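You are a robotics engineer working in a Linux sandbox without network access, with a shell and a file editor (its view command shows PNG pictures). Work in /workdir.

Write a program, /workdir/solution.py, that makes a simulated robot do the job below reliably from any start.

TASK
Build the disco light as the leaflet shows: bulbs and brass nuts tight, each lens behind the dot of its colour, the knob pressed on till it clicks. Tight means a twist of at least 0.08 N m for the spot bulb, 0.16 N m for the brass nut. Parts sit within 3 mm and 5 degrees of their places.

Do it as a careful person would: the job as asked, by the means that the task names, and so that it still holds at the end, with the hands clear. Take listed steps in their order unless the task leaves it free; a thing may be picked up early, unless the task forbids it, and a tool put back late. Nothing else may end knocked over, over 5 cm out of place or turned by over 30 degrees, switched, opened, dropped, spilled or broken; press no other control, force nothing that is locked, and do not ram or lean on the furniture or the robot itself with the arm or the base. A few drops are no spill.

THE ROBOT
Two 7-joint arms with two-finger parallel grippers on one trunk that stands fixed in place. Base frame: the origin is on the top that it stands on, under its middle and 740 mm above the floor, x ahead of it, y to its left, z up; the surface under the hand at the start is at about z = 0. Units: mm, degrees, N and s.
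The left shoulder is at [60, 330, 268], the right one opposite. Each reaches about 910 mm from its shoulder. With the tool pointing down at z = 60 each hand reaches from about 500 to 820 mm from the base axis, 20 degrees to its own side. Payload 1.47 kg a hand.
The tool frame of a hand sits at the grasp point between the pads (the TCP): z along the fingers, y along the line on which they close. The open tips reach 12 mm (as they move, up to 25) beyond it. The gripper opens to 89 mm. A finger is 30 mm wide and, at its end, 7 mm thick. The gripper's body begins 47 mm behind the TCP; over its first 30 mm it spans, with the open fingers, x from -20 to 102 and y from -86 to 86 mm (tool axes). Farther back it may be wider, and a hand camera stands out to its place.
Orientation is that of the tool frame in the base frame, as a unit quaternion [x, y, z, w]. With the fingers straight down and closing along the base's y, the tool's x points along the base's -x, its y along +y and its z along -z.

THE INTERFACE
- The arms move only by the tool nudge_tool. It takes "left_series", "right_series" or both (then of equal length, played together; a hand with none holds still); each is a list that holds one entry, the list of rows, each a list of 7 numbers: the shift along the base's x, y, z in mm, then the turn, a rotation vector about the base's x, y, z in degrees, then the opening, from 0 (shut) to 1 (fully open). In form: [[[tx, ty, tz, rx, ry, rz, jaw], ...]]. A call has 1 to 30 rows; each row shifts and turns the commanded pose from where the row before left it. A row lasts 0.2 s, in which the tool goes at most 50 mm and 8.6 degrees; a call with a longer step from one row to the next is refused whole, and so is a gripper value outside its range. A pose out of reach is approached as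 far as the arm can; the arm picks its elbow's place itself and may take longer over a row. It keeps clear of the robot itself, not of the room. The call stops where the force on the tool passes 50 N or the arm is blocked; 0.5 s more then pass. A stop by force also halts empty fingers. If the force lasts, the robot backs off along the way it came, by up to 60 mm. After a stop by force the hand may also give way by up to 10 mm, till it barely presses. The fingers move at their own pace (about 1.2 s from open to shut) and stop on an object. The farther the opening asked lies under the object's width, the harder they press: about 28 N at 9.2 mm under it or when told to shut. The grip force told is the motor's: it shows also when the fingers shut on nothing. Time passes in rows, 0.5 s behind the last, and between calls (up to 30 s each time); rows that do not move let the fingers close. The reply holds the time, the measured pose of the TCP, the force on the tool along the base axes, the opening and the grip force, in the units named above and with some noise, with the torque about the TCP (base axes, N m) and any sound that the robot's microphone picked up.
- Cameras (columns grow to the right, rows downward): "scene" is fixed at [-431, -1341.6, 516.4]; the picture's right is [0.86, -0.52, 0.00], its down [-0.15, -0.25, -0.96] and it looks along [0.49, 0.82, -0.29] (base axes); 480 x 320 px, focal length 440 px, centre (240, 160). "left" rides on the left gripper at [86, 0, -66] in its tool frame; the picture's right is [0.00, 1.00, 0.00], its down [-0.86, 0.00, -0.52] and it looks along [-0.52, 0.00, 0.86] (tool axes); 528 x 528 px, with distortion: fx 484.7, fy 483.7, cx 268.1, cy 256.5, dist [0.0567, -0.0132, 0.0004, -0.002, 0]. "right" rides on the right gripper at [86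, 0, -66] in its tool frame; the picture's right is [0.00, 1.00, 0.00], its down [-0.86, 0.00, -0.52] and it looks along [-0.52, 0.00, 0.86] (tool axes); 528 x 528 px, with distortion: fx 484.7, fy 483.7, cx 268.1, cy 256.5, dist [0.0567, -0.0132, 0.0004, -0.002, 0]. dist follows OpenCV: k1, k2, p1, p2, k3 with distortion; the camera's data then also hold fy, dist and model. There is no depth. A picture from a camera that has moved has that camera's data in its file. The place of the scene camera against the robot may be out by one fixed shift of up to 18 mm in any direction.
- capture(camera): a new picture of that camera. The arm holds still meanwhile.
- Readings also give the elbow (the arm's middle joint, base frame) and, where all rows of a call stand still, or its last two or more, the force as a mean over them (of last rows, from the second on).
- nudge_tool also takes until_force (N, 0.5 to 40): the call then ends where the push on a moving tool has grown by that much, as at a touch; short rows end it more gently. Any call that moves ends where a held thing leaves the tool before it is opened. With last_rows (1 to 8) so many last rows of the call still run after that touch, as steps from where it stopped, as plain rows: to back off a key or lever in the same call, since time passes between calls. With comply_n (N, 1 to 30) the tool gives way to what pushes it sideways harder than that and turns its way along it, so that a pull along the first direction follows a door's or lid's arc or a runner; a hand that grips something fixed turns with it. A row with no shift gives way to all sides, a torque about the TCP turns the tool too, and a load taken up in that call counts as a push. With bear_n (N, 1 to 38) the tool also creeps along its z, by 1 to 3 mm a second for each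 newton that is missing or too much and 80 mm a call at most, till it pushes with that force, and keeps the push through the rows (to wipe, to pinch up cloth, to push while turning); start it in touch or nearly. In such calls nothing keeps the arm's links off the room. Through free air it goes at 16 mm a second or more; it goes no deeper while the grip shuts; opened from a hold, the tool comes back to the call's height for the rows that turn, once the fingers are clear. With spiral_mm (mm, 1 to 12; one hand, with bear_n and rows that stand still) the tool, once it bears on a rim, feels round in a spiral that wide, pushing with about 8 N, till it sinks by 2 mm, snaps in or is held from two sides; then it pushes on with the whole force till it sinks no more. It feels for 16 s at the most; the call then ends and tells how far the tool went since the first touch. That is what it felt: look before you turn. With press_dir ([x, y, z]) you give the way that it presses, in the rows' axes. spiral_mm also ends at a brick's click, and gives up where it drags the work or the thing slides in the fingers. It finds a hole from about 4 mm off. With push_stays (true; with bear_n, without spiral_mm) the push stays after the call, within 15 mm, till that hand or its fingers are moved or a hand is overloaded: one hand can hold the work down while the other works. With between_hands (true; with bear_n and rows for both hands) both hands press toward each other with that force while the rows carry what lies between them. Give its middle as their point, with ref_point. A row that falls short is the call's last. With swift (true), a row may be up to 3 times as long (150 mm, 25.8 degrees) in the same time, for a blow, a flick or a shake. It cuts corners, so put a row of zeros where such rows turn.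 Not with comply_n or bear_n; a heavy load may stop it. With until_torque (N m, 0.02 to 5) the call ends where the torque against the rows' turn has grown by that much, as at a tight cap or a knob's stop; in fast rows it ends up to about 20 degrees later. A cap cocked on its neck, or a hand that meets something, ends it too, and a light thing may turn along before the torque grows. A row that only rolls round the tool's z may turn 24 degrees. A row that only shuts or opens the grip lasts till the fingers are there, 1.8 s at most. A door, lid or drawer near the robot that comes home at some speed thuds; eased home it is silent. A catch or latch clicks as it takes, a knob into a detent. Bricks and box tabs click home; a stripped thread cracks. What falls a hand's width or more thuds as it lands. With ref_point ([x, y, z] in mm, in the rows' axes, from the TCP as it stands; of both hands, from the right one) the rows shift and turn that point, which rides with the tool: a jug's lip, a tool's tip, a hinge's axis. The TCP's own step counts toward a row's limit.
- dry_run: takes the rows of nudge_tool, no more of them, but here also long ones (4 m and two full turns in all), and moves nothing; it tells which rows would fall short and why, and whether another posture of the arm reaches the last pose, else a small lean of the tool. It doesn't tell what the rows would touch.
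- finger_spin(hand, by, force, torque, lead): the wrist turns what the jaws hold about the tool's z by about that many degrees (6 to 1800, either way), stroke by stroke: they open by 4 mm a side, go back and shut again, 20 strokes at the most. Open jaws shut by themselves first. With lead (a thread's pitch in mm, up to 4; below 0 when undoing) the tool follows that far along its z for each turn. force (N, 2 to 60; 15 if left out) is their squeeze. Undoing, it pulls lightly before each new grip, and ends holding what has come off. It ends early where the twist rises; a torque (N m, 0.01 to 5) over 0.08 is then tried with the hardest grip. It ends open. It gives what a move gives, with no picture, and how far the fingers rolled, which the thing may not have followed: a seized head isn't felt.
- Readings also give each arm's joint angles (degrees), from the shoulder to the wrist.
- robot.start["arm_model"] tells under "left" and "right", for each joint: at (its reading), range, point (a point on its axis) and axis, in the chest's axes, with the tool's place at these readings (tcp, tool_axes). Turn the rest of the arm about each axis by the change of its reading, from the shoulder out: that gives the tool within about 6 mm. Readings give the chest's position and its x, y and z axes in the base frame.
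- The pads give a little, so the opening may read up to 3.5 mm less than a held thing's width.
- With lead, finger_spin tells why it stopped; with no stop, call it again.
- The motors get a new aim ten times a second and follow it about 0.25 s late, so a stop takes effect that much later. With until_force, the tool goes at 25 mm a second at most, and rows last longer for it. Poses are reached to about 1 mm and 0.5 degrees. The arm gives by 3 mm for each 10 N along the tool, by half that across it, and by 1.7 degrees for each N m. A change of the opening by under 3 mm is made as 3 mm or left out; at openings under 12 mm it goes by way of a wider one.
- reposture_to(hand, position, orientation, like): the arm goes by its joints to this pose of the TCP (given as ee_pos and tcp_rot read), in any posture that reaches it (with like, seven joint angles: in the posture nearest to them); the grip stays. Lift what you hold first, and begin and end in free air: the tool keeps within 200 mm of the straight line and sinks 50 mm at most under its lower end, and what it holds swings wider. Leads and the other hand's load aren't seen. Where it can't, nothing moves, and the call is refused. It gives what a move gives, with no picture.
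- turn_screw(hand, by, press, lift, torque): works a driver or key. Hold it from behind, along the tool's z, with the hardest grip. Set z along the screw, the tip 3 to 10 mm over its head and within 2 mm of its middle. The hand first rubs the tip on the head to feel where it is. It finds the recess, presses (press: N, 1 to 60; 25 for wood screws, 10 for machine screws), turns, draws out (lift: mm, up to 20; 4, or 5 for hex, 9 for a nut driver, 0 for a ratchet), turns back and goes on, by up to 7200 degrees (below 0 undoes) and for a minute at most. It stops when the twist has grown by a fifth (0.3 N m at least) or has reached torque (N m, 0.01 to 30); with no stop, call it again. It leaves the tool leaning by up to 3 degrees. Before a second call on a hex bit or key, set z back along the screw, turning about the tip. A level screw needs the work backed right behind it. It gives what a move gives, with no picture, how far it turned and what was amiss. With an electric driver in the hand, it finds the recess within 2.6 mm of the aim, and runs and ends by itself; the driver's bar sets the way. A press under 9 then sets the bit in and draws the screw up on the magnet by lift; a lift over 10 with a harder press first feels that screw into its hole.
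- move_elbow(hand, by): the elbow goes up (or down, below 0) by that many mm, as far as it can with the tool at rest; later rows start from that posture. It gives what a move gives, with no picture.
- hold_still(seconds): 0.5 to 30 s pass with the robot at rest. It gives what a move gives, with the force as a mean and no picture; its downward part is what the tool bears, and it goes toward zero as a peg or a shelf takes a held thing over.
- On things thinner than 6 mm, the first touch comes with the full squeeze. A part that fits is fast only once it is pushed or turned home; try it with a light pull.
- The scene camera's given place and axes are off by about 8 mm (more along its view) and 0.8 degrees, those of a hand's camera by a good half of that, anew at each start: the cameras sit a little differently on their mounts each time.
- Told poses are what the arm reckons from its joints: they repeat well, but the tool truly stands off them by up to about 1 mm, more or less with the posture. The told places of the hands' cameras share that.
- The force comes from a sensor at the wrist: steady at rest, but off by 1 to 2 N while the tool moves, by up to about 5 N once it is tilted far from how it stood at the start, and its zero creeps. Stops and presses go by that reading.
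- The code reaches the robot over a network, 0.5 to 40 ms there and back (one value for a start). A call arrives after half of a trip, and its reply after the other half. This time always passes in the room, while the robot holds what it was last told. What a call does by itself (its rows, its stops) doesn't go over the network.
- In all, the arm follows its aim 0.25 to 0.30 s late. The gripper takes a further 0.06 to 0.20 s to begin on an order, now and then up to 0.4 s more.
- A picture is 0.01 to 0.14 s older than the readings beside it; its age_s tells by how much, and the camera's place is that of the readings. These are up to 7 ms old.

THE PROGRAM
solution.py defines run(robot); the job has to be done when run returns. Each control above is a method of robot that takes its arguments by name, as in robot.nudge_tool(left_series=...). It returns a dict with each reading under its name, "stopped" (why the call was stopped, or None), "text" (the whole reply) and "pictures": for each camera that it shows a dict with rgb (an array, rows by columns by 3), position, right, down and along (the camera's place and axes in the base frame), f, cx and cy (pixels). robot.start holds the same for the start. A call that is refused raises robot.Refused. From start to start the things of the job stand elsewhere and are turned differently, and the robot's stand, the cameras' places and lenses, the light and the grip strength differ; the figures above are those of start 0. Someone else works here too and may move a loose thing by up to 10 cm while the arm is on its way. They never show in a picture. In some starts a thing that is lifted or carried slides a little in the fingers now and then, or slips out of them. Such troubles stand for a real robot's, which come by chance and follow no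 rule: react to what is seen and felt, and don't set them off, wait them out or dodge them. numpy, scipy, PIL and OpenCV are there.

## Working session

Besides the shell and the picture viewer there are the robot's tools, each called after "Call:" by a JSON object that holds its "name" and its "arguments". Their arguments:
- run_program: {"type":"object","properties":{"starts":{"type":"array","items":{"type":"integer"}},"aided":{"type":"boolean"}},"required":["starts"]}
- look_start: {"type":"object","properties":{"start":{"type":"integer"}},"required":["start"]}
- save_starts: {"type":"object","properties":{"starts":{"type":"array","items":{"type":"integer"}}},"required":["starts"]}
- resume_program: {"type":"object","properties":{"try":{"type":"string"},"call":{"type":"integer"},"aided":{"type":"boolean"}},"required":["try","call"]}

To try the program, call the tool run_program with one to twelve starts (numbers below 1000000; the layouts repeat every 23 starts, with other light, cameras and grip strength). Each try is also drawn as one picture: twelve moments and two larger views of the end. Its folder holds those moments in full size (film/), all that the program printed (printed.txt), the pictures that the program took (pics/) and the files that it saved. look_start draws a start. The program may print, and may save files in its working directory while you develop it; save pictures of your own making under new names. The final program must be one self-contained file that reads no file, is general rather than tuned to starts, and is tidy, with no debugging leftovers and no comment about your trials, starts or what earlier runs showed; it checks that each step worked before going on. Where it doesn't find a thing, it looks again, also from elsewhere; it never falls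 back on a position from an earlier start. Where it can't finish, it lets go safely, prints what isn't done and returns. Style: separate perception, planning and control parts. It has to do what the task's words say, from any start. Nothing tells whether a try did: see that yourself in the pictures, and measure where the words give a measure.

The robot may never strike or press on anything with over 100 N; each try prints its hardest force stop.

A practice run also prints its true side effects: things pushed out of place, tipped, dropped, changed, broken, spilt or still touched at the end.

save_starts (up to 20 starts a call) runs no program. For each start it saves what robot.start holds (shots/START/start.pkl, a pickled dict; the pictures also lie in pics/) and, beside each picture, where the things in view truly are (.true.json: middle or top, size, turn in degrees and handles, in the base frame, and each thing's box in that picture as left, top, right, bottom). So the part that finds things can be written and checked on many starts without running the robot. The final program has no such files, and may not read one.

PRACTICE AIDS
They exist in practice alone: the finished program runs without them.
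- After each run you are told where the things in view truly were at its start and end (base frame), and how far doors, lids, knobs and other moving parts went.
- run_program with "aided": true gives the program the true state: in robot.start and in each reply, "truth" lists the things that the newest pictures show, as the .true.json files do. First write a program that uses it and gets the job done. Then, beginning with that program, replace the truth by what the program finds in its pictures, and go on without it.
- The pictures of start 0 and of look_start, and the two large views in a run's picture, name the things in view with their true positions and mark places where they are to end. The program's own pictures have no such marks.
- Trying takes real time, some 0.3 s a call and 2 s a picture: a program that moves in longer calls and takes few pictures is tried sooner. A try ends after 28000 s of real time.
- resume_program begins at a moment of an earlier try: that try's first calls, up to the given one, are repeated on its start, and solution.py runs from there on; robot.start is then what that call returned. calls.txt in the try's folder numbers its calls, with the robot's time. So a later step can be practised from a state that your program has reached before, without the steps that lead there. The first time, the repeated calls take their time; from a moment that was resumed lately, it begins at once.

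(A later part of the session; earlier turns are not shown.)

View /workdir/v/a.png

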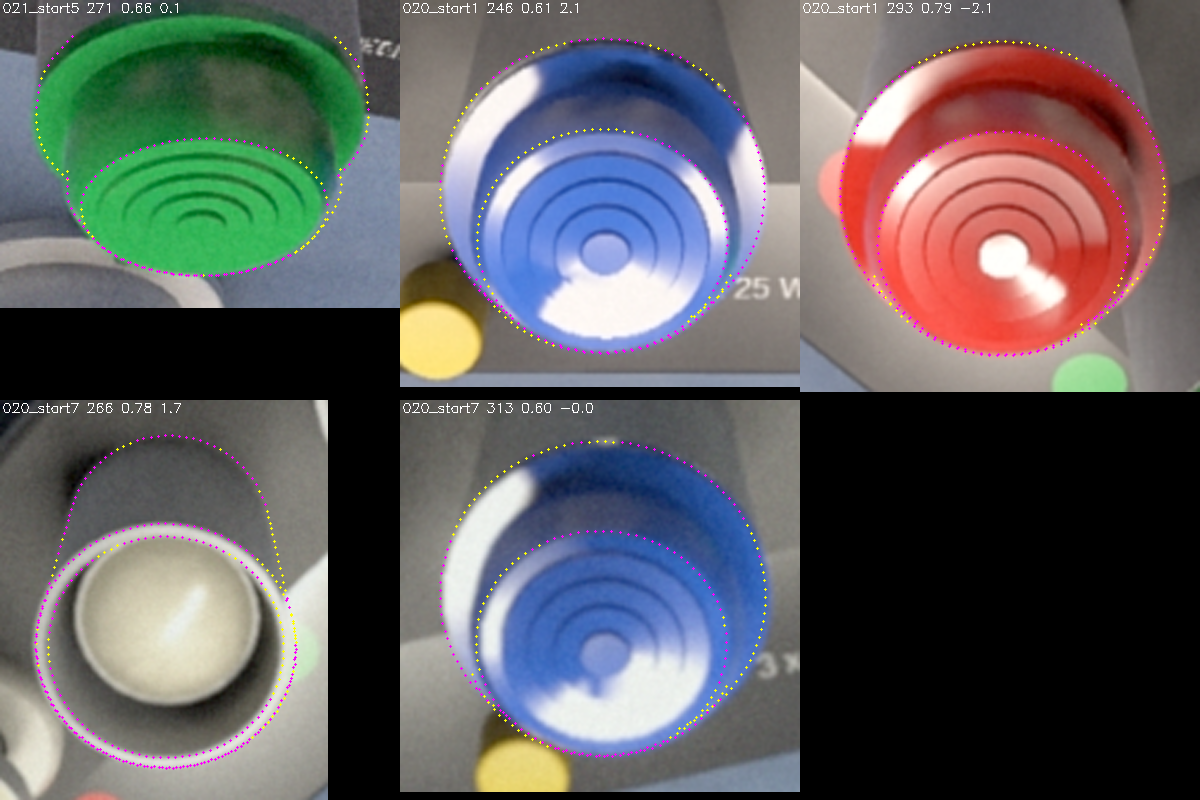

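```bash
cd /workdir && ls -la . src && wc -l src/*.py && cat src/a_base.py src/b_things.py
```

```text
.:
total 212
drwxr-xr-x 10 agent agent  4096 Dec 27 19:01 .
drwxr-xr-x 22 root  root   4096 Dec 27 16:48 ..
-rw-r--r--  1 agent agent   371 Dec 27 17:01 ba.pkl
-rw-r--r--  1 agent agent  2028 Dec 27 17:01 ba.py
-rw-r--r--  1 agent agent   793 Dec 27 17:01 ba2.py
-rw-r--r--  1 agent agent   135 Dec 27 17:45 build.py
-rw-r--r--  1 agent agent  6340 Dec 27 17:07 common.py
-rw-r--r--  1 agent agent  1620 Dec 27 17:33 cs.py
-rw-r--r--  1 agent agent  2899 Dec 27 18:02 dev.py
-rw-r--r--  1 agent agent  4725 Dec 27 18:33 dev_log.py
-rw-r--r--  1 agent agent   923 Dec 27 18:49 dev_p1.py
-rw-r--r--  1 agent agent  1551 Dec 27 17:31 dev_survey.py
-rw-r--r--  1 agent agent  2662 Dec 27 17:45 dev_x.py
-rw-r--r--  1 agent agent  1577 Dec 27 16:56 dv.py
-rw-r--r--  1 agent agent   407 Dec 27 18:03 ed.py
-rw-r--r--  1 agent agent   870 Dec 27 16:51 lay.py
-rw-r--r--  1 agent agent   768 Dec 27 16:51 mos.py
drwxr-xr-x  2 agent agent  4096 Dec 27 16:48 pics
drwxr-xr-x 34 agent agent  4096 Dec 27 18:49 runs
drwxr-xr-x 45 agent agent  4096 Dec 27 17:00 shots
-rw-r--r--  1 agent agent 57807 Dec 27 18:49 solution.py
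drwxr-xr-x  2 agent agent  4096 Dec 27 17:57 src
drwxr-xr-x  2 agent agent  4096 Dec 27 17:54 src_ctx2
drwxr-xr-x  2 agent agent  4096 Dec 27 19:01 src_ctx3
drwxr-xr-x  3 agent agent  4096 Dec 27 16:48 start0
-rw-r--r--  1 agent agent   870 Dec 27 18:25 t.py
-rw-r--r--  1 agent agent  2192 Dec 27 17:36 t1.py
-rw-r--r--  1 agent agent   645 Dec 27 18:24 t2.py
-rw-r--r--  1 agent agent  1089 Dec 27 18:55 t3.py
-rw-r--r--  1 agent agent  2117 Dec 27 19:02 t4.py
-rw-r--r--  1 agent agent  1523 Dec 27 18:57 t5.py
-rw-r--r--  1 agent agent  1896 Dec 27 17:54 t6.py
-rw-r--r--  1 agent agent  1759 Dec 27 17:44 t7.py
-rw-r--r--  1 agent agent   537 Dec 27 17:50 t8.py
drwxr-xr-x  2 agent agent  4096 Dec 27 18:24 v

src:
total 80
drwxr-xr-x  2 agent agent  4096 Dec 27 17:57 .
drwxr-xr-x 10 agent agent  4096 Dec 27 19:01 ..
-rw-r--r--  1 agent agent  4545 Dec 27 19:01 a_base.py
-rw-r--r--  1 agent agent  6806 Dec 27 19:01 b_things.py
-rw-r--r--  1 agent agent 21366 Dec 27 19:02 c_see.py
-rw-r--r--  1 agent agent 15744 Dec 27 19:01 d_kin.py
-rw-r--r--  1 agent agent  4208 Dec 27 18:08 e_control.py
-rw-r--r--  1 agent agent  7899 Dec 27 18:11 f_job.py
  136 src/a_base.py
  156 src/b_things.py
  426 src/c_see.py
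  342 src/d_kin.py
   96 src/e_control.py
  201 src/f_job.py
 1357 total
"""Builds the disco light of the leaflet: knob, bulbs, barrels, lenses, front plate, nuts.

Units are mm, degrees, N and s, in the robot's base frame. The file has five parts:
shapes (what the things and the robot look like), perception (where the things are),
planning (how a hand gets there), control (moving the arms) and the job itself.
"""
import itertools
from dataclasses import dataclass, field
from functools import cached_property, lru_cache
from typing import Callable

import cv2
import numpy as np
from scipy.optimize import least_squares
from scipy.spatial import ConvexHull
from scipy.spatial.transform import Rotation

# ======================================================================================
# Shapes
# ======================================================================================

UP = np.array([0.0, 0.0, 1.0])
TOOL_DOWN = np.diag([-1.0, 1.0, -1.0])


def turn(vector):
    """Rotation matrix of a rotation vector in degrees."""
    return cv2.Rodrigues(np.radians(np.asarray(vector, float)))[0]


def turn_vector(matrix):
    return Rotation.from_matrix(matrix).as_rotvec(degrees=True)


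def yawed(angle):
    return turn([0, 0, angle])


def wrapped(angle, period=360.0):
    return (angle + period / 2) % period - period / 2


def bearing(vector):
    return float(np.degrees(np.arctan2(vector[1], vector[0])))


def flat_distance(a, b):
    return float(np.hypot(a[0] - b[0], a[1] - b[1]))


def ring(radius, height, count=48, centre=(0.0, 0.0)):
    angle = np.linspace(0, 2 * np.pi, count, endpoint=False)
    return np.column_stack([centre[0] + radius * np.cos(angle), centre[1] + radius * np.sin(angle),
                            np.full(count, float(height))])


class Pose:
    """A place and a turn; pose(points) carries points from its own frame to the outer one."""

    def __init__(self, place, axes=None):
        self.place = np.array(place, float)
        self.axes = np.eye(3) if axes is None else np.array(axes, float)

    def __call__(self, points):
        return np.asarray(points, float) @ self.axes.T + self.place

    def __mul__(self, inner):
        return Pose(self(inner.place), self.axes @ inner.axes)

    def inverse(self):
        return Pose(-self.axes.T @ self.place, self.axes.T)

    def shifted(self, shift):
        return Pose(self.place + shift, self.axes)

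    def raised(self, height):
        return self.shifted(UP * height)

    def changed(self, change):
        """Shifted by change[:3] and turned by change[3:6], both in its own axes."""
        return self * Pose(change[:3], turn(change[3:6]))

    @property
    def yaw(self):
        return bearing(self.axes[:, 0])

    @property
    def tilt(self):
        return float(np.degrees(np.arccos(np.clip(self.axes[2, 2], -1, 1))))


def spun(angle):
    return Pose((0, 0, 0), yawed(angle))


def between(start, end, share):
    return Pose(start.place + share * (end.place - start.place),
                turn(share * turn_vector(end.axes @ start.axes.T)) @ start.axes)


def tool_axes(heading, lean=0.0):
    """Fingers down, the camera looking along heading; lean tips the fingers along heading."""
    return yawed(heading) @ turn([0, -lean, 0]) @ TOOL_DOWN


# ---- The robot ----

COLUMN, LEFT_COLUMN = np.array([60.0, -330.0, 0.0]), np.array([60.0, 330.0, 0.0])  # where the arms stand
FULL_OPENING = 89.0
CAMERA_MOUNT = Pose([86, 0, -66], turn([0, -31.08, 0]) @ yawed(90))


def tip_depth(opening):
    """How far the finger tips reach beyond the TCP; they swing on 55 mm links."""
    return float(np.sqrt(55.0 ** 2 - (opening / 2 - 9) ** 2) - 30)


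def box_corners(xs, ys, zs):
    return np.array(list(itertools.product(xs, ys, zs)), float)


def finger_pieces(opening):
    """Convex pieces of both fingers, as corner points in the tool frame."""
    y, z = opening / 2, tip_depth(opening)
    pieces = [box_corners((-16, 16), (y, y + 7), (z - 42, z)),
              box_corners((-11, 11), (y + 7, y + 13), (z - 42, z - 11)),
              np.array([(x, y + out, z - back) for x in (-13, 13)
                        for out, back in ((-2, 42), (16, 42), (42, 66), (42, 80), (-2, 66))])]
    return pieces + [piece * (1, -1, 1) for piece in pieces]


BODY_PIECES = [
    np.vstack([box_corners((-24, 24), (-52, 52), (-46,)), box_corners((-38, 38), (-48, 48), (-152,))]),
    box_corners((-58, -30), (-18, 18), (-118, -82)),
    np.array([(x, y, z) for y in (-21, 21) for x, z in ((98, -62), (112, -82), (45, -122), (34, -100))]),
    np.vstack([ring(40, -152, 12), ring(40, -280, 12)])]


# ---- The things of the job ----

@dataclass(eq=False)
class Shape:
    """Convex pieces, as corner points in the thing's own frame, and further edges that show on it."""
    pieces: list
    marks: list = field(default_factory=list)


def lathe(*profile, centre=(0.0, 0.0)):
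    """Convex piece turned from (radius, height) pairs."""
    return np.vstack([ring(radius, height, centre=centre) for radius, height in profile])


@dataclass(eq=False)
class Pattern:
    """How a thing looks from above: a tint that fills `inside` and is missing `around`."""
    tint: str
    height: float
    size: float
    inside: Callable
    around: Callable
    least: float = 0.3
    floor: float = 0.0
    yaws: tuple = (0,)


def rings(inner, outer, centres=(0,)):
    return lambda x, y: np.any([(np.hypot(x - c, y) >= inner) & (np.hypot(x - c, y) <= outer)
                                for c in centres], axis=0)


def strip(length, near, far):
    return lambda x, y: (np.abs(x) <= length / 2) & (y >= near) & (y <= far)


# The case's frame: origin on the bench under its middle, x along its length, y toward the sockets.
LAMP_X, LAMP_Y, DOT_Y, POST_X, SHAFT = (-75, 0, 75), 20, -24, (-135, 135), (37.5, -42)
CASE_TOP = 50
LENS_COLOURS = ('red', 'green', 'blue')

CASE_BOX = box_corners((-155, 155), (-65, 65), (0, CASE_TOP))
DOTS = [ring(9.1, CASE_TOP, centre=(x, DOT_Y)) for x in LAMP_X]
SOCKETS = [ring(radius, 64, centre=(x, LAMP_Y)) for x in LAMP_X for radius in (21, 8.7)]
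POSTS = [lathe((5.5, CASE_TOP), (5.5, 129), (3, 147), centre=(x, LAMP_Y)) for x in POST_X]
STUDS = [ring(2, 146.7, centre=(x, LAMP_Y)) for x in POST_X]
BARE_CASE = Shape([], DOTS + SOCKETS)
CASE_PATTERN = Pattern('foreign', 40, 196, strip(300, -60, 60),
                       lambda x, y: strip(350, -85, 85)(x, y) & ~strip(322, -71, 71)(x, y), 0.25,
                       yaws=tuple(range(0, 180, 3)))
SOCKETS_PATTERN = Pattern('white', 62, 108, rings(12, 21, LAMP_X), rings(26, 32, LAMP_X), 0.3,
                          yaws=tuple(range(0, 180, 4)))
LEAFLET_PATTERN = Pattern('paper', 0, 250, strip(420, 2, 70),
                          lambda x, y: strip(480, -25, 25)(x, y) & ~strip(424, -2, 25)(x, y), 0.3,
                          yaws=tuple(range(0, 360, 3)))


ROUND_GRIPS = (*((lean, 0) for lean in (0, 10, -10, 20, -20, 27, -30, 35, -40)), (35, -4), (35, -8), (45, -6))


@dataclass(eq=False)
class Kind:
    """A sort of part. Its frame has the origin in the middle of its underside."""
    name: str
    shape: Shape
    pattern: Pattern
    width: float  # between the pads
    grip: float  # lowest that the pads may reach
    entry: float  # height of its underside where it begins to go onto the case,
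    seated: float  # where it comes to rest by itself,
    home: float  # and where it ends
    slack: float = 2.0  # how far short of seated it may be let go
    torque: float = 0.0  # to which it is screwed
    pitch: float = 0.0
    grips: tuple = ROUND_GRIPS  # lean of the hand, and how far along the part's x it takes hold
    turns: tuple = tuple(range(0, 360, 15))  # that leave it the same

    @property
    def size(self):
        return np.vstack(self.shape.pieces).max(axis=0)

    @property
    def standing(self):
        """What shows of it where it waits: a bulb's cap is sunk in its block."""
        return Shape(self.shape.pieces[self is BULB:], self.shape.marks)

    @property
    def is_round(self):
        return len(self.turns) > 2

    @property
    def depth(self):
        """How far it sinks by itself."""
        return self.entry - self.seated


KNOB = Kind('knob', Shape([lathe((10.5, 0), (10.5, 17.5), (9.5, 19))], [ring(10, 18.3)]),
            Pattern('yellow', 12, 24, rings(0, 9), rings(17, 22), 0.45),
            width=21, grip=4, entry=64.5, seated=53.5, home=52, slack=5)
BULB = Kind('bulb', Shape([lathe((7, 0), (7, 22)), lathe((7, 22), (19.5, 47), (19.5, 57.6), (8, 64))],
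                          [ring(19.7, 57.6)]),
            Pattern('white', 64, 30, rings(0, 16), rings(23, 29), 0.4, floor=6),
            width=39, grip=45, entry=64, seated=59.5, home=50.5, torque=0.12, pitch=2.82)
BARREL = Kind('barrel', Shape([lathe((26, 0), (26, 76))], [ring(23.7, 76), ring(26.2, 76)]),
              Pattern('bright', 76, 28, rings(23.5, 26.5), rings(17, 22), 0.15),
              width=52, grip=48, entry=114.5, seated=50, home=50)
LENS_SHAPE = Shape([lathe((22, 0), (26, 7), (26, 10)), lathe((21, 10), (21, 22), (18.8, 25.3), (8, 28.5))],
                   [ring(18.8, 25.3)])
LENSES = {colour: Kind(f'{colour} lens', LENS_SHAPE, Pattern(colour, 14, 40, rings(0, 23), rings(32, 38), 0.35),
                       width=42, grip=12, entry=126, seated=118.5, home=118.5)
          for colour in LENS_COLOURS}
PLATE = Kind('front plate',
             Shape([box_corners((-150, 150), (-29, 29), (0, 4))], [ring(21.8, 3.5, centre=(x, 0)) for x in LAMP_X]),
             Pattern('white', 18, 166, lambda x, y: strip(296, -27, 27)(x, y) & ~rings(0, 24, LAMP_X)(x, y),
                     lambda x, y: strip(324, -40, 40)(x, y) & ~strip(308, -33, 33)(x, y) | rings(0, 18, LAMP_X)(x, y),
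                     floor=14, yaws=tuple(range(0, 180, 3))),
             width=58, grip=-5, entry=147, seated=129, home=129,
             grips=tuple(itertools.product((0, 15, -15), (0, 20, -20, 37, -37, 55, -55))), turns=(0, 180))
PLATE_SLICES = [box_corners((x - 2.5, x + 2.5), (side * hole, side * 29), (0, 4))
                for x in np.arange(-147.5, 150, 5) for side in (1, -1)
                for hole in [np.sqrt(max(21.8 ** 2 - (np.abs(x - np.array(LAMP_X)).min() + 2.5) ** 2, 0))]]
NUT = Kind('nut', Shape([lathe((9, 0), (11.7, 5), (11.7, 15), (11.2, 16))], [ring(11.2, 16), ring(2.8, 16)]),
           Pattern('yellow', 10, 24, rings(0, 10), rings(17, 22), 0.45),
           width=23.5, grip=4, entry=147, seated=140, home=133, slack=3, torque=0.24, pitch=1.0)


@dataclass(eq=False)
class Part:
    kind: Kind
    pose: Pose

    def pieces(self):
        """The convex pieces by which it hides what lies behind it."""
        return [self.pose(piece) for piece in (PLATE_SLICES if self.kind is PLATE else self.kind.shape.pieces)]


@dataclass(eq=False)
class Seat:
    """Where a part belongs, in the case's frame."""
    kind: Kind
    x: float
    y: float

    def pose(self, height):
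        return Pose((self.x, self.y, height))


def seats_in_order(dot_colours):
    """The leaflet's steps; dot_colours are those of the dots at LAMP_X."""
    lamps = list(zip(LAMP_X, dot_colours))[::-1]
    return ([Seat(KNOB, *SHAFT)]
            + [Seat(kind, x, LAMP_Y) for kind in (BULB, BARREL) for x, _ in lamps]
            + [Seat(LENSES[colour], x, LAMP_Y) for x, colour in lamps]
            + [Seat(PLATE, 0, LAMP_Y)] + [Seat(NUT, x, LAMP_Y) for x in POST_X])
```

```bash
cd /workdir && cat src/c_see.py
```

```text
# ======================================================================================
# Perception
# ======================================================================================


class Camera:
    """What is learnt about one hand camera: how it sits on the hand and how it shows the bench."""

    def __init__(self):
        self.mount = CAMERA_MOUNT
        self.bench_colour = None
        self.is_calibrated = False

    def learn_colour(self, views):
        pixels = np.vstack([view.rgb[::6, ::6].reshape(-1, 3) for view in views])
        red, green, blue = pixels.T
        bluish = pixels[(blue > 1.2 * red) & (blue > green) & (blue < 2.5 * red) & (blue > 40)]
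        brightness = bluish.sum(axis=1)
        self.bench_colour = np.median(bluish[brightness >= np.median(brightness)], axis=0)


GREY = np.array([1.15, 1.0, 0.85])  # a colourless thing, as a multiple of the bench's colour


def ramp(value, low, high):
    return np.clip((value - low) / (high - low), 0, 1)


class View:
    """One picture of a hand camera, with the pose of the tool when it was taken."""

    def __init__(self, picture, tool_place, opening, camera):
        told = np.column_stack([picture['right'], picture['down'], picture['along']])
        self.tool = Pose(tool_place, Rotation.from_matrix(told).as_matrix() @ CAMERA_MOUNT.axes.T)
        self.camera, self.opening = camera, opening
        self.rgb = np.asarray(picture['rgb'], np.float32)
        self.focal = np.array([picture['f'], picture.get('fy', picture['f'])])
        self.centre = np.array([picture['cx'], picture['cy']])
        self.distortion = list(picture.get('dist', np.zeros(5)))

    @property
    def eye(self):
        return self.tool * self.camera.mount

    def project(self, points):
        seen = self.eye.inverse()(points)
        depth = np.maximum(seen[..., 2], 5.0)
        x, y = seen[..., 0] / depth, seen[..., 1] / depth
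        k1, k2, p1, p2, k3 = self.distortion
        square = np.minimum(x * x + y * y, 1.0)
        gain = 1 + square * (k1 + square * (k2 + square * k3))
        bent = np.stack([x * gain + 2 * p1 * x * y + p2 * (square + 2 * x * x),
                         y * gain + 2 * p2 * x * y + p1 * (square + 2 * y * y)], axis=-1)
        return bent * self.focal + self.centre

    def paint(self, pieces, values, blank):
        """A picture in which convex pieces (base frame) are filled with their values, one after the other."""
        image = np.full(self.rgb.shape[:2], blank, np.float32)
        for piece, value in zip(pieces, values):
            spots = np.clip(self.project(piece), -5000, 5000).astype(np.float32)
            cv2.fillConvexPoly(image, np.round(cv2.convexHull(spots) * 8).astype(np.int32), value, shift=3)
        return image

    def sight(self, hiding=()):
        """A test for points (n, m, 3): are they in the picture, and neither behind a finger nor under a piece?"""
        hiding = sorted(hiding, key=lambda piece: piece[:, 2].max())
        fingers = [self.tool(piece) for piece in finger_pieces(self.opening)]
        tops = self.paint(hiding + fingers, [piece[:, 2].max() - 4 for piece in hiding] + [1e4] * len(fingers), -1e4)
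        tops = cv2.dilate(tops, np.ones((9, 9)), borderValue=1e4)
        return lambda points: points[..., 2] > cv2.remap(tops, self.project(points).astype(np.float32), None,
                                                         cv2.INTER_NEAREST, borderValue=1e4)

    @cached_property
    def slopes(self):
        """Products of the colour gradients: xx, xy and yy."""
        smooth = cv2.GaussianBlur(self.rgb, (0, 0), 0.9)
        across, down = np.gradient(smooth, axis=1), np.gradient(smooth, axis=0)
        return np.dstack([(a * b).sum(axis=2) for a, b in ((across, across), (across, down), (down, down))])

    @cached_property
    def faintest_edge(self):
        """The least change of colour per pixel that stands out from the picture's grain."""
        return max(2.0, 2.8 * float(np.sqrt(np.median(self.slopes[::3, ::3, 0]))))

    def edge_strength(self, spots, normals):
        """Colour change per pixel along the normals (n, 2) at the spots (n, m, 2)."""
        xx, xy, yy = np.moveaxis(sample(self.slopes, spots), -1, 0)
        x, y = normals[:, :1], normals[:, 1:]
        return np.sqrt(np.maximum(xx * x * x + 2 * xy * x * y + yy * y * y, 0))

    def tint(self, name):
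        """How much each pixel looks like that colour, judged against the colour of the bench."""
        colour = cv2.GaussianBlur(self.rgb, (0, 0), 0.7) / self.camera.bench_colour.astype(np.float32)
        total = colour.sum(axis=2)
        red, green, blue = np.moveaxis((colour + 0.06) / (total[..., None] + 0.18), -1, 0)
        tints = {
            'red': lambda: ramp(red - green, 0.28, 0.42),
            'green': lambda: ramp(green - np.maximum(red, blue), 0.04, 0.16),
            'blue': lambda: ramp(blue - red, 0.12, 0.24),
            'yellow': lambda: ramp(green - blue, 0.10, 0.18) * ramp(red, 0.36, 0.42),
            'white': lambda: ramp(total, 2.8, 4.4) * ramp(blue, 0.17, 0.22) * ramp(red - blue, 0.02, 0.06),
            'paper': lambda: ramp(total, 0.8, 1.6) * ramp(red - blue, 0.04, 0.09),
            'bright': lambda: ramp(total, 0.0, 4.0),
            'foreign': lambda: np.maximum(ramp(np.ptp([red, green, blue], axis=0), 0.04, 0.09),
                                          1 - ramp(total, 0.6, 1.2))}
        return tints[name]().astype(np.float32)


def sample(image, spots):
    return cv2.remap(image, spots.astype(np.float32), None, cv2.INTER_LINEAR, borderValue=0)


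# ---- Rough places: patterns in the view from above ----

CELL = 2.0


def top_view(views, tint, height, centre, reach, hiding=()):
    """A tint as it lies in a level plane, averaged over the views, and where any of them sees it."""
    steps = np.arange(-round(reach / CELL), round(reach / CELL) + 1) * CELL
    x, y = np.meshgrid(centre[0] + steps, centre[1] + steps)
    plane = np.dstack([x, y, np.full_like(x, height)])
    total, count = np.zeros((2, *x.shape), np.float32)
    for view in views:
        seen = view.sight(hiding)(plane)
        total += seen * sample(view.tint(tint), view.project(plane))
        count += seen
    return plane, total / np.maximum(count, 1e-3), np.minimum(count, 1)


def search(views, pattern, centre, reach, hiding=(), most=8):
    """Poses within reach of the centre at which the pattern shows, the clearest first."""
    plane, tint, seen = top_view(views, pattern.tint, pattern.height, centre, reach + pattern.size, hiding)
    steps = np.arange(-round(pattern.size / CELL), round(pattern.size / CELL) + 1) * CELL
    offsets = np.dstack(np.meshgrid(steps, steps))

    def mean(region):
        kernel = (region / region.sum()).astype(np.float32)
        filtered = [cv2.filter2D(image, -1, kernel, borderType=cv2.BORDER_CONSTANT) for image in (tint * seen, seen)]
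        return filtered[0] / np.maximum(filtered[1], 0.7)

    best, best_yaw = np.zeros((2, *tint.shape), np.float32)
    for yaw in pattern.yaws:
        x, y = np.moveaxis(offsets @ yawed(yaw)[:2, :2], -1, 0)
        score = mean(pattern.inside(x, y)) - mean(pattern.around(x, y))
        best_yaw[score > best] = yaw
        best = np.maximum(best, score)
    peaks = (best == cv2.dilate(best, np.ones((15, 15)))) & (best > pattern.least)
    peaks &= np.linalg.norm(plane[..., :2] - centre[:2], axis=2) < reach
    order = np.argsort(-best[peaks])[:most]
    return [(float(score), Pose((*place[:2], pattern.floor), yawed(yaw)))
            for score, place, yaw in zip(best[peaks][order], plane[peaks][order], best_yaw[peaks][order])]


# ---- Exact places: a model's edges laid on the picture's ----


def outline(view, piece, pose):
    """Points (own frame) along the silhouette of a convex piece, and its normals in the picture."""
    spots = view.project(pose(piece))
    order = cv2.convexHull(spots.astype(np.float32), returnPoints=False)[:, 0]
    order = np.r_[order, order[0]]
    sides = np.diff(spots[order], axis=0)
    lengths = np.linalg.norm(sides, axis=1) + 1e-9
    ends = np.r_[0, np.cumsum(lengths)]
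    along = np.linspace(0, ends[-1], int(np.clip(ends[-1] / 3, 12, 160)), endpoint=False)
    side = np.searchsorted(ends, along, side='right') - 1
    points = np.column_stack([np.interp(along, ends, column) for column in piece[order].T])
    return points, sides[side][:, ::-1] * (1, -1) / lengths[side][:, None]


class Edges:
    """The edges of a shape that one view should show, and where they are found in it."""

    def __init__(self, view, shape, pose, hiding=()):
        self.view = view
        shows = view.sight(hiding)
        inner = cv2.erode(view.paint(map(pose, shape.pieces), itertools.repeat(1), 0), np.ones((5, 5)))
        points, normals = [], []
        for index, piece in enumerate(shape.pieces + shape.marks):
            rim, across = outline(view, piece, pose)
            shown = shows(pose(rim)[None])[0]
            if index < len(shape.pieces):
                shown &= sample(inner, view.project(pose(rim))[None])[0] < 0.5
            points.append(rim[shown])
            normals.append(across[shown])
        self.points, self.normals = np.vstack(points), np.vstack(normals)
        self.spots = view.project(pose(self.points))
        self.found = self.spots
        self.weight = np.zeros(len(self.points))

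    def best_shift(self, reach):
        """The shift in the picture that lays most of the outline on edges."""
        steps = np.arange(-reach, reach + 1.0)
        shifts = np.dstack(np.meshgrid(steps, steps)).reshape(-1, 2)
        strength = self.view.edge_strength(self.spots[:, None] + shifts, self.normals)
        return shifts[np.argmax((strength / (strength + 4 * self.view.faintest_edge)).sum(axis=0))]

    def match(self, window, reach=0):
        """Find the nearest clear edge across each point, within window pixels."""
        spots = self.spots + (self.best_shift(reach) if reach else 0)
        steps = np.arange(-np.ceil(window) - 1, np.ceil(window) + 2)
        strength = self.view.edge_strength(spots[:, None] + steps[:, None] * self.normals[:, None], self.normals)
        before, here, after = strength[:, :-2], strength[:, 1:-1], strength[:, 2:]
        crest = (here >= before) & (here > after) & (here > self.view.faintest_edge)
        pick = np.argmax(crest * np.sqrt(here) / (1 + (steps[1:-1] / window) ** 2), axis=1)
        before, here, after, crest = (a[np.arange(len(pick)), pick] for a in (before, here, after, crest))
        offset = steps[1:-1][pick] + 0.5 * (after - before) / np.maximum(2 * here - before - after, 1e-6)
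        self.found = spots + (crest * offset)[:, None] * self.normals
        self.weight = crest * here / (here + 2 * self.view.faintest_edge)
        return self

    def misses(self, pose):
        return ((self.view.project(pose(self.points)) - self.found) * self.normals).sum(axis=1)

    def hits(self, pose):
        pixels_per_mm = self.view.focal[0] / np.linalg.norm(pose(self.points) - self.view.eye.place, axis=1)
        return int(((np.abs(self.misses(pose)) < np.maximum(1.2, 0.5 * pixels_per_mm)) & (self.weight > 0)).sum())


def shown_edges(views, shape, pose, hiding=()):
    edges = [Edges(view, shape, pose, hiding) for view in views]
    return [each for each in edges if len(each.points) >= 10]


def solve(misses, count):
    return least_squares(misses, np.zeros(count), loss='cauchy', f_scale=0.5, xtol=1e-4, ftol=1e-4).x


SURE = 0.55  # share of its edges that a thing has to show
WAYS = np.eye(6)  # in which a pose may be off: shifts along its own axes, then turns round them
ON_BENCH, UPWARD, TURNING, TIPPING = WAYS[:2], WAYS[2:3], WAYS[5:], WAYS[3:5]


def sideways(view, pose, point=(0, 0, 0)):
    """The two ways in which one picture tells well where a point (own frame) is: across the line of sight."""
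    line = pose.inverse()(view.eye.place) - point
    return np.linalg.svd(line[None])[2][1:] @ WAYS[:3]


def fit(views, shape, pose, ways, hiding=(), reach=5, settle=True):
    """The pose near this one that suits the pictures best, and the share of its edges that show."""
    spread = np.vstack(ways)
    support = 0.0
    for window, shift in ((4.0, reach), (2.5, 0), (2.0, 0)) if settle else ((4.0, reach), (2.0, reach)):
        edges = [each.match(window, shift) for each in shown_edges(views, shape, pose, hiding)]
        if not edges:
            return pose, 0.0

        def misses(change):
            moved = pose.changed(change @ spread)
            return np.concatenate([each.misses(moved) * each.weight for each in edges] + [0.05 * change])

        pose = pose.changed(solve(misses, len(spread)) @ spread)
        hits = sum(each.hits(pose) if settle else np.count_nonzero(each.weight) for each in edges)
        support = hits / sum(len(each.points) for each in edges)
    return pose, support


def calibrate(camera, views, pose):
    """Learn how the camera sits on the hand from views of the bare case; gives the case's pose."""
    spread = np.vstack([ON_BENCH, TURNING])
    for window, shift in ((5.0, 20), (4.0, 6), (2.5, 0), (2.0, 0)):
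        edges = [each.match(window, shift) for each in shown_edges(views, BARE_CASE, pose)]
        mount, start = camera.mount, pose

        def adjust(change):
            camera.mount = mount.changed(change[:6])
            return start.changed(change[6:] @ spread)

        def misses(change):
            moved = adjust(change)
            return np.concatenate([each.misses(moved) * each.weight for each in edges] + [0.05 * change])

        pose = adjust(solve(misses, 9))
    camera.is_calibrated = sum(each.hits(pose) for each in edges) > SURE * sum(len(each.points) for each in edges)
    if not camera.is_calibrated:
        camera.mount = CAMERA_MOUNT
    return pose


def colour_at(views, points):
    """Mean colour at the points over the views that show them all, as a multiple of the bench's."""
    colours = []
    for view in views:
        if view.sight()(points[None]).all():
            colours.append(sample(view.rgb, view.project(points)[None])[0].mean(axis=0) / view.camera.bench_colour)
    return np.mean(colours, axis=0) if colours else np.ones(3)


# ---- What stands where ----

MIDDLE, SPAN = np.array([320.0, -230.0, 0.0]), 580.0  # of the stretch of bench that the hands reach


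class Bench:
    """What is known of the things on the bench, and how pictures add to it."""

    def __init__(self):
        self.case = None
        self.leaflet = None
        self.loose = []
        self.fitted = {}  # the pose of the part on each seat, in the case's frame
        self.bulb_holes = []

    def fitted_parts(self):
        return [Part(seat.kind, self.case * pose) for seat, pose in self.fitted.items()]

    def hiding(self, but=None):
        """Pieces of the things that may hide a loose part."""
        parts = [part for part in self.loose + self.fitted_parts() if part is not but]
        return [self.case(piece) for piece in (CASE_BOX, *POSTS)] + [p for part in parts for p in part.pieces()]

    def fit_case(self, views, pose, ways, held=(), **options):
        """Lay the marks of the case and of what is fitted to it on the pictures."""
        marks = [place(mark) for seat, place in self.fitted.items()
                 for mark in seat.kind.shape.pieces + seat.kind.shape.marks]
        hiding = [piece for seat, place in self.fitted.items() for piece in Part(seat.kind, pose * place).pieces()]
        return fit(views, Shape([], DOTS + SOCKETS + marks), pose, ways, hiding + list(held), **options)

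    def find_case(self, views):
        roughs = [found * spun(side) * Pose((0, -offset, 0)) for side in (0, 180)
                  for pattern, offset in ((SOCKETS_PATTERN, LAMP_Y), (CASE_PATTERN, 0))
                  for _, found in search(views, pattern, MIDDLE, SPAN, most=2)]
        fits = [self.fit_case(views, rough, (ON_BENCH, TURNING), reach=16, settle=False) for rough in roughs]
        pose, support = max(fits, key=lambda each: each[1], default=(None, 0))
        if support > SURE and views[0].camera.is_calibrated:
            pose, support = self.fit_case(views, pose, (ON_BENCH, TURNING))
        if support > SURE:
            self.case = pose
        return support > SURE

    def track_case(self, view, seat, held=None):
        """Lay the case on a picture of one of its seats again; False if it is not where it was."""
        ways = [sideways(view, self.case, seat.pose(seat.kind.seated).place)]
        if seat.kind in (KNOB, BULB):  # later, too little of the case shows to tell how it is turned
            ways.append(TURNING)
        hiding = Part(held.kind, view.tool * held.pose).pieces() if held else []
        pose, support = self.fit_case([view], self.case, ways, hiding, reach=8)
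        if support > SURE:
            self.case = pose
        return support > SURE

    def height_on(self, views, seat):
        """How high the part stands on this seat; None if the pictures show none there."""
        kind = seat.kind
        hiding = [piece for other, pose in self.fitted.items() if other is not seat
                  for piece in Part(other.kind, self.case * pose).pieces()]
        fits = [fit(views, kind.standing, self.case * seat.pose(height), [UPWARD], hiding, reach=10)
                for height in {kind.home, kind.seated, kind.entry}]
        pose, support = max(fits, key=lambda each: each[1])
        return (self.case.inverse() * pose).place[2] if support > SURE else None

    def dot_colours(self, views):
        colours = [colour_at(views, self.case(ring(4, CASE_TOP, 8, (x, DOT_Y)))) / GREY for x in LAMP_X]
        order = max(itertools.permutations(range(3)),
                    key=lambda order: sum(colour[i] for colour, i in zip(colours, order)))
        return [LENS_COLOURS[i] for i in order]

    def find_leaflet(self, views):
        behind = self.case((0, 200, 0))
        for _, pose in search(views, LEAFLET_PATTERN, behind, 300):
            if pose.inverse()(self.case.place)[1] < -60:
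                self.leaflet = pose
                return True
        return False

    def is_clear_spot(self, place):
        """False within the case or the leaflet, whose sockets and drawings look like parts."""
        in_case = (np.abs(self.case.inverse()(place)[:2]) < (155, 65)).all()
        x, y, _ = self.leaflet.inverse()(place)
        return not in_case and not (abs(x) < 210 and y > 0)

    def sightings(self, views, kind, centre, reach):
        """Poses at which the views show a part of this kind that is not yet known, the surest first."""
        found = []
        for score, rough in search(views, kind.pattern, centre, reach):
            if not self.is_clear_spot(rough.place) or any(flat_distance(rough.place, part.pose.place) < 15
                                                          for part in self.loose):
                continue
            pose, support = fit(views, kind.standing, rough, [ON_BENCH] + [TURNING] * (not kind.is_round),
                                self.hiding())
            if kind in (KNOB, NUT):
                middle, top = (colour_at(views, pose(ring(radius, kind.size[2], 8))).sum() for radius in (1, 7))
                support *= (middle < 0.8 * top) == (kind is NUT)
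            if support > SURE:
                found.append((score * support, pose))
        return [pose for _, pose in sorted(found, key=lambda each: -each[0])]

    def take_stock(self, views, kinds):
        """Look for one loose part for each of the kinds; gives the kinds that were not found."""
        self.loose, missing = [], []
        for kind in dict.fromkeys(kinds):
            poses = self.sightings(views, kind, MIDDLE, SPAN)[:kinds.count(kind)]
            self.loose += [Part(kind, pose) for pose in poses]
            missing += [kind] * (kinds.count(kind) - len(poses))
        self.bulb_holes += [part.pose.place for part in self.loose if part.kind is BULB
                            and all(flat_distance(part.pose.place, hole) > 10 for hole in self.bulb_holes)]
        return missing

    def track_part(self, view, part):
        """Lay a loose part on a picture again; False if it is not where it was."""
        kind = part.kind
        ways = [sideways(view, part.pose, kind.size[2] * UP)] + [TURNING] * (not kind.is_round)
        pose, support = fit([view], kind.standing, part.pose, ways, self.hiding(but=part), reach=8)
        if support > SURE:
            part.pose = pose
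        return support > SURE


def first_hold(view, held):
    """The pose in the tool of a part that has just been gripped."""
    pose = view.tool * held.pose
    fitted, support = fit([view], held.kind.standing, pose, [sideways(view, pose, held.kind.size[2] * UP)], reach=8)
    return view.tool.inverse() * fitted if support > SURE else held.pose


def present_hold(view, held):
    """The pose in the tool of a part that may have slid or swung between the pads; None if it cannot be told."""
    pose = view.tool * held.pose
    (slid, sliding), (swung, swinging) = (fit([view], held.kind.shape, pose, ways, reach=30)
                                          for ways in ([UPWARD], [WAYS[::2]]))
    if max(sliding, swinging) < SURE:
        return None
    return view.tool.inverse() * (swung if swinging > sliding + 0.25 or sliding < SURE else slid)
```

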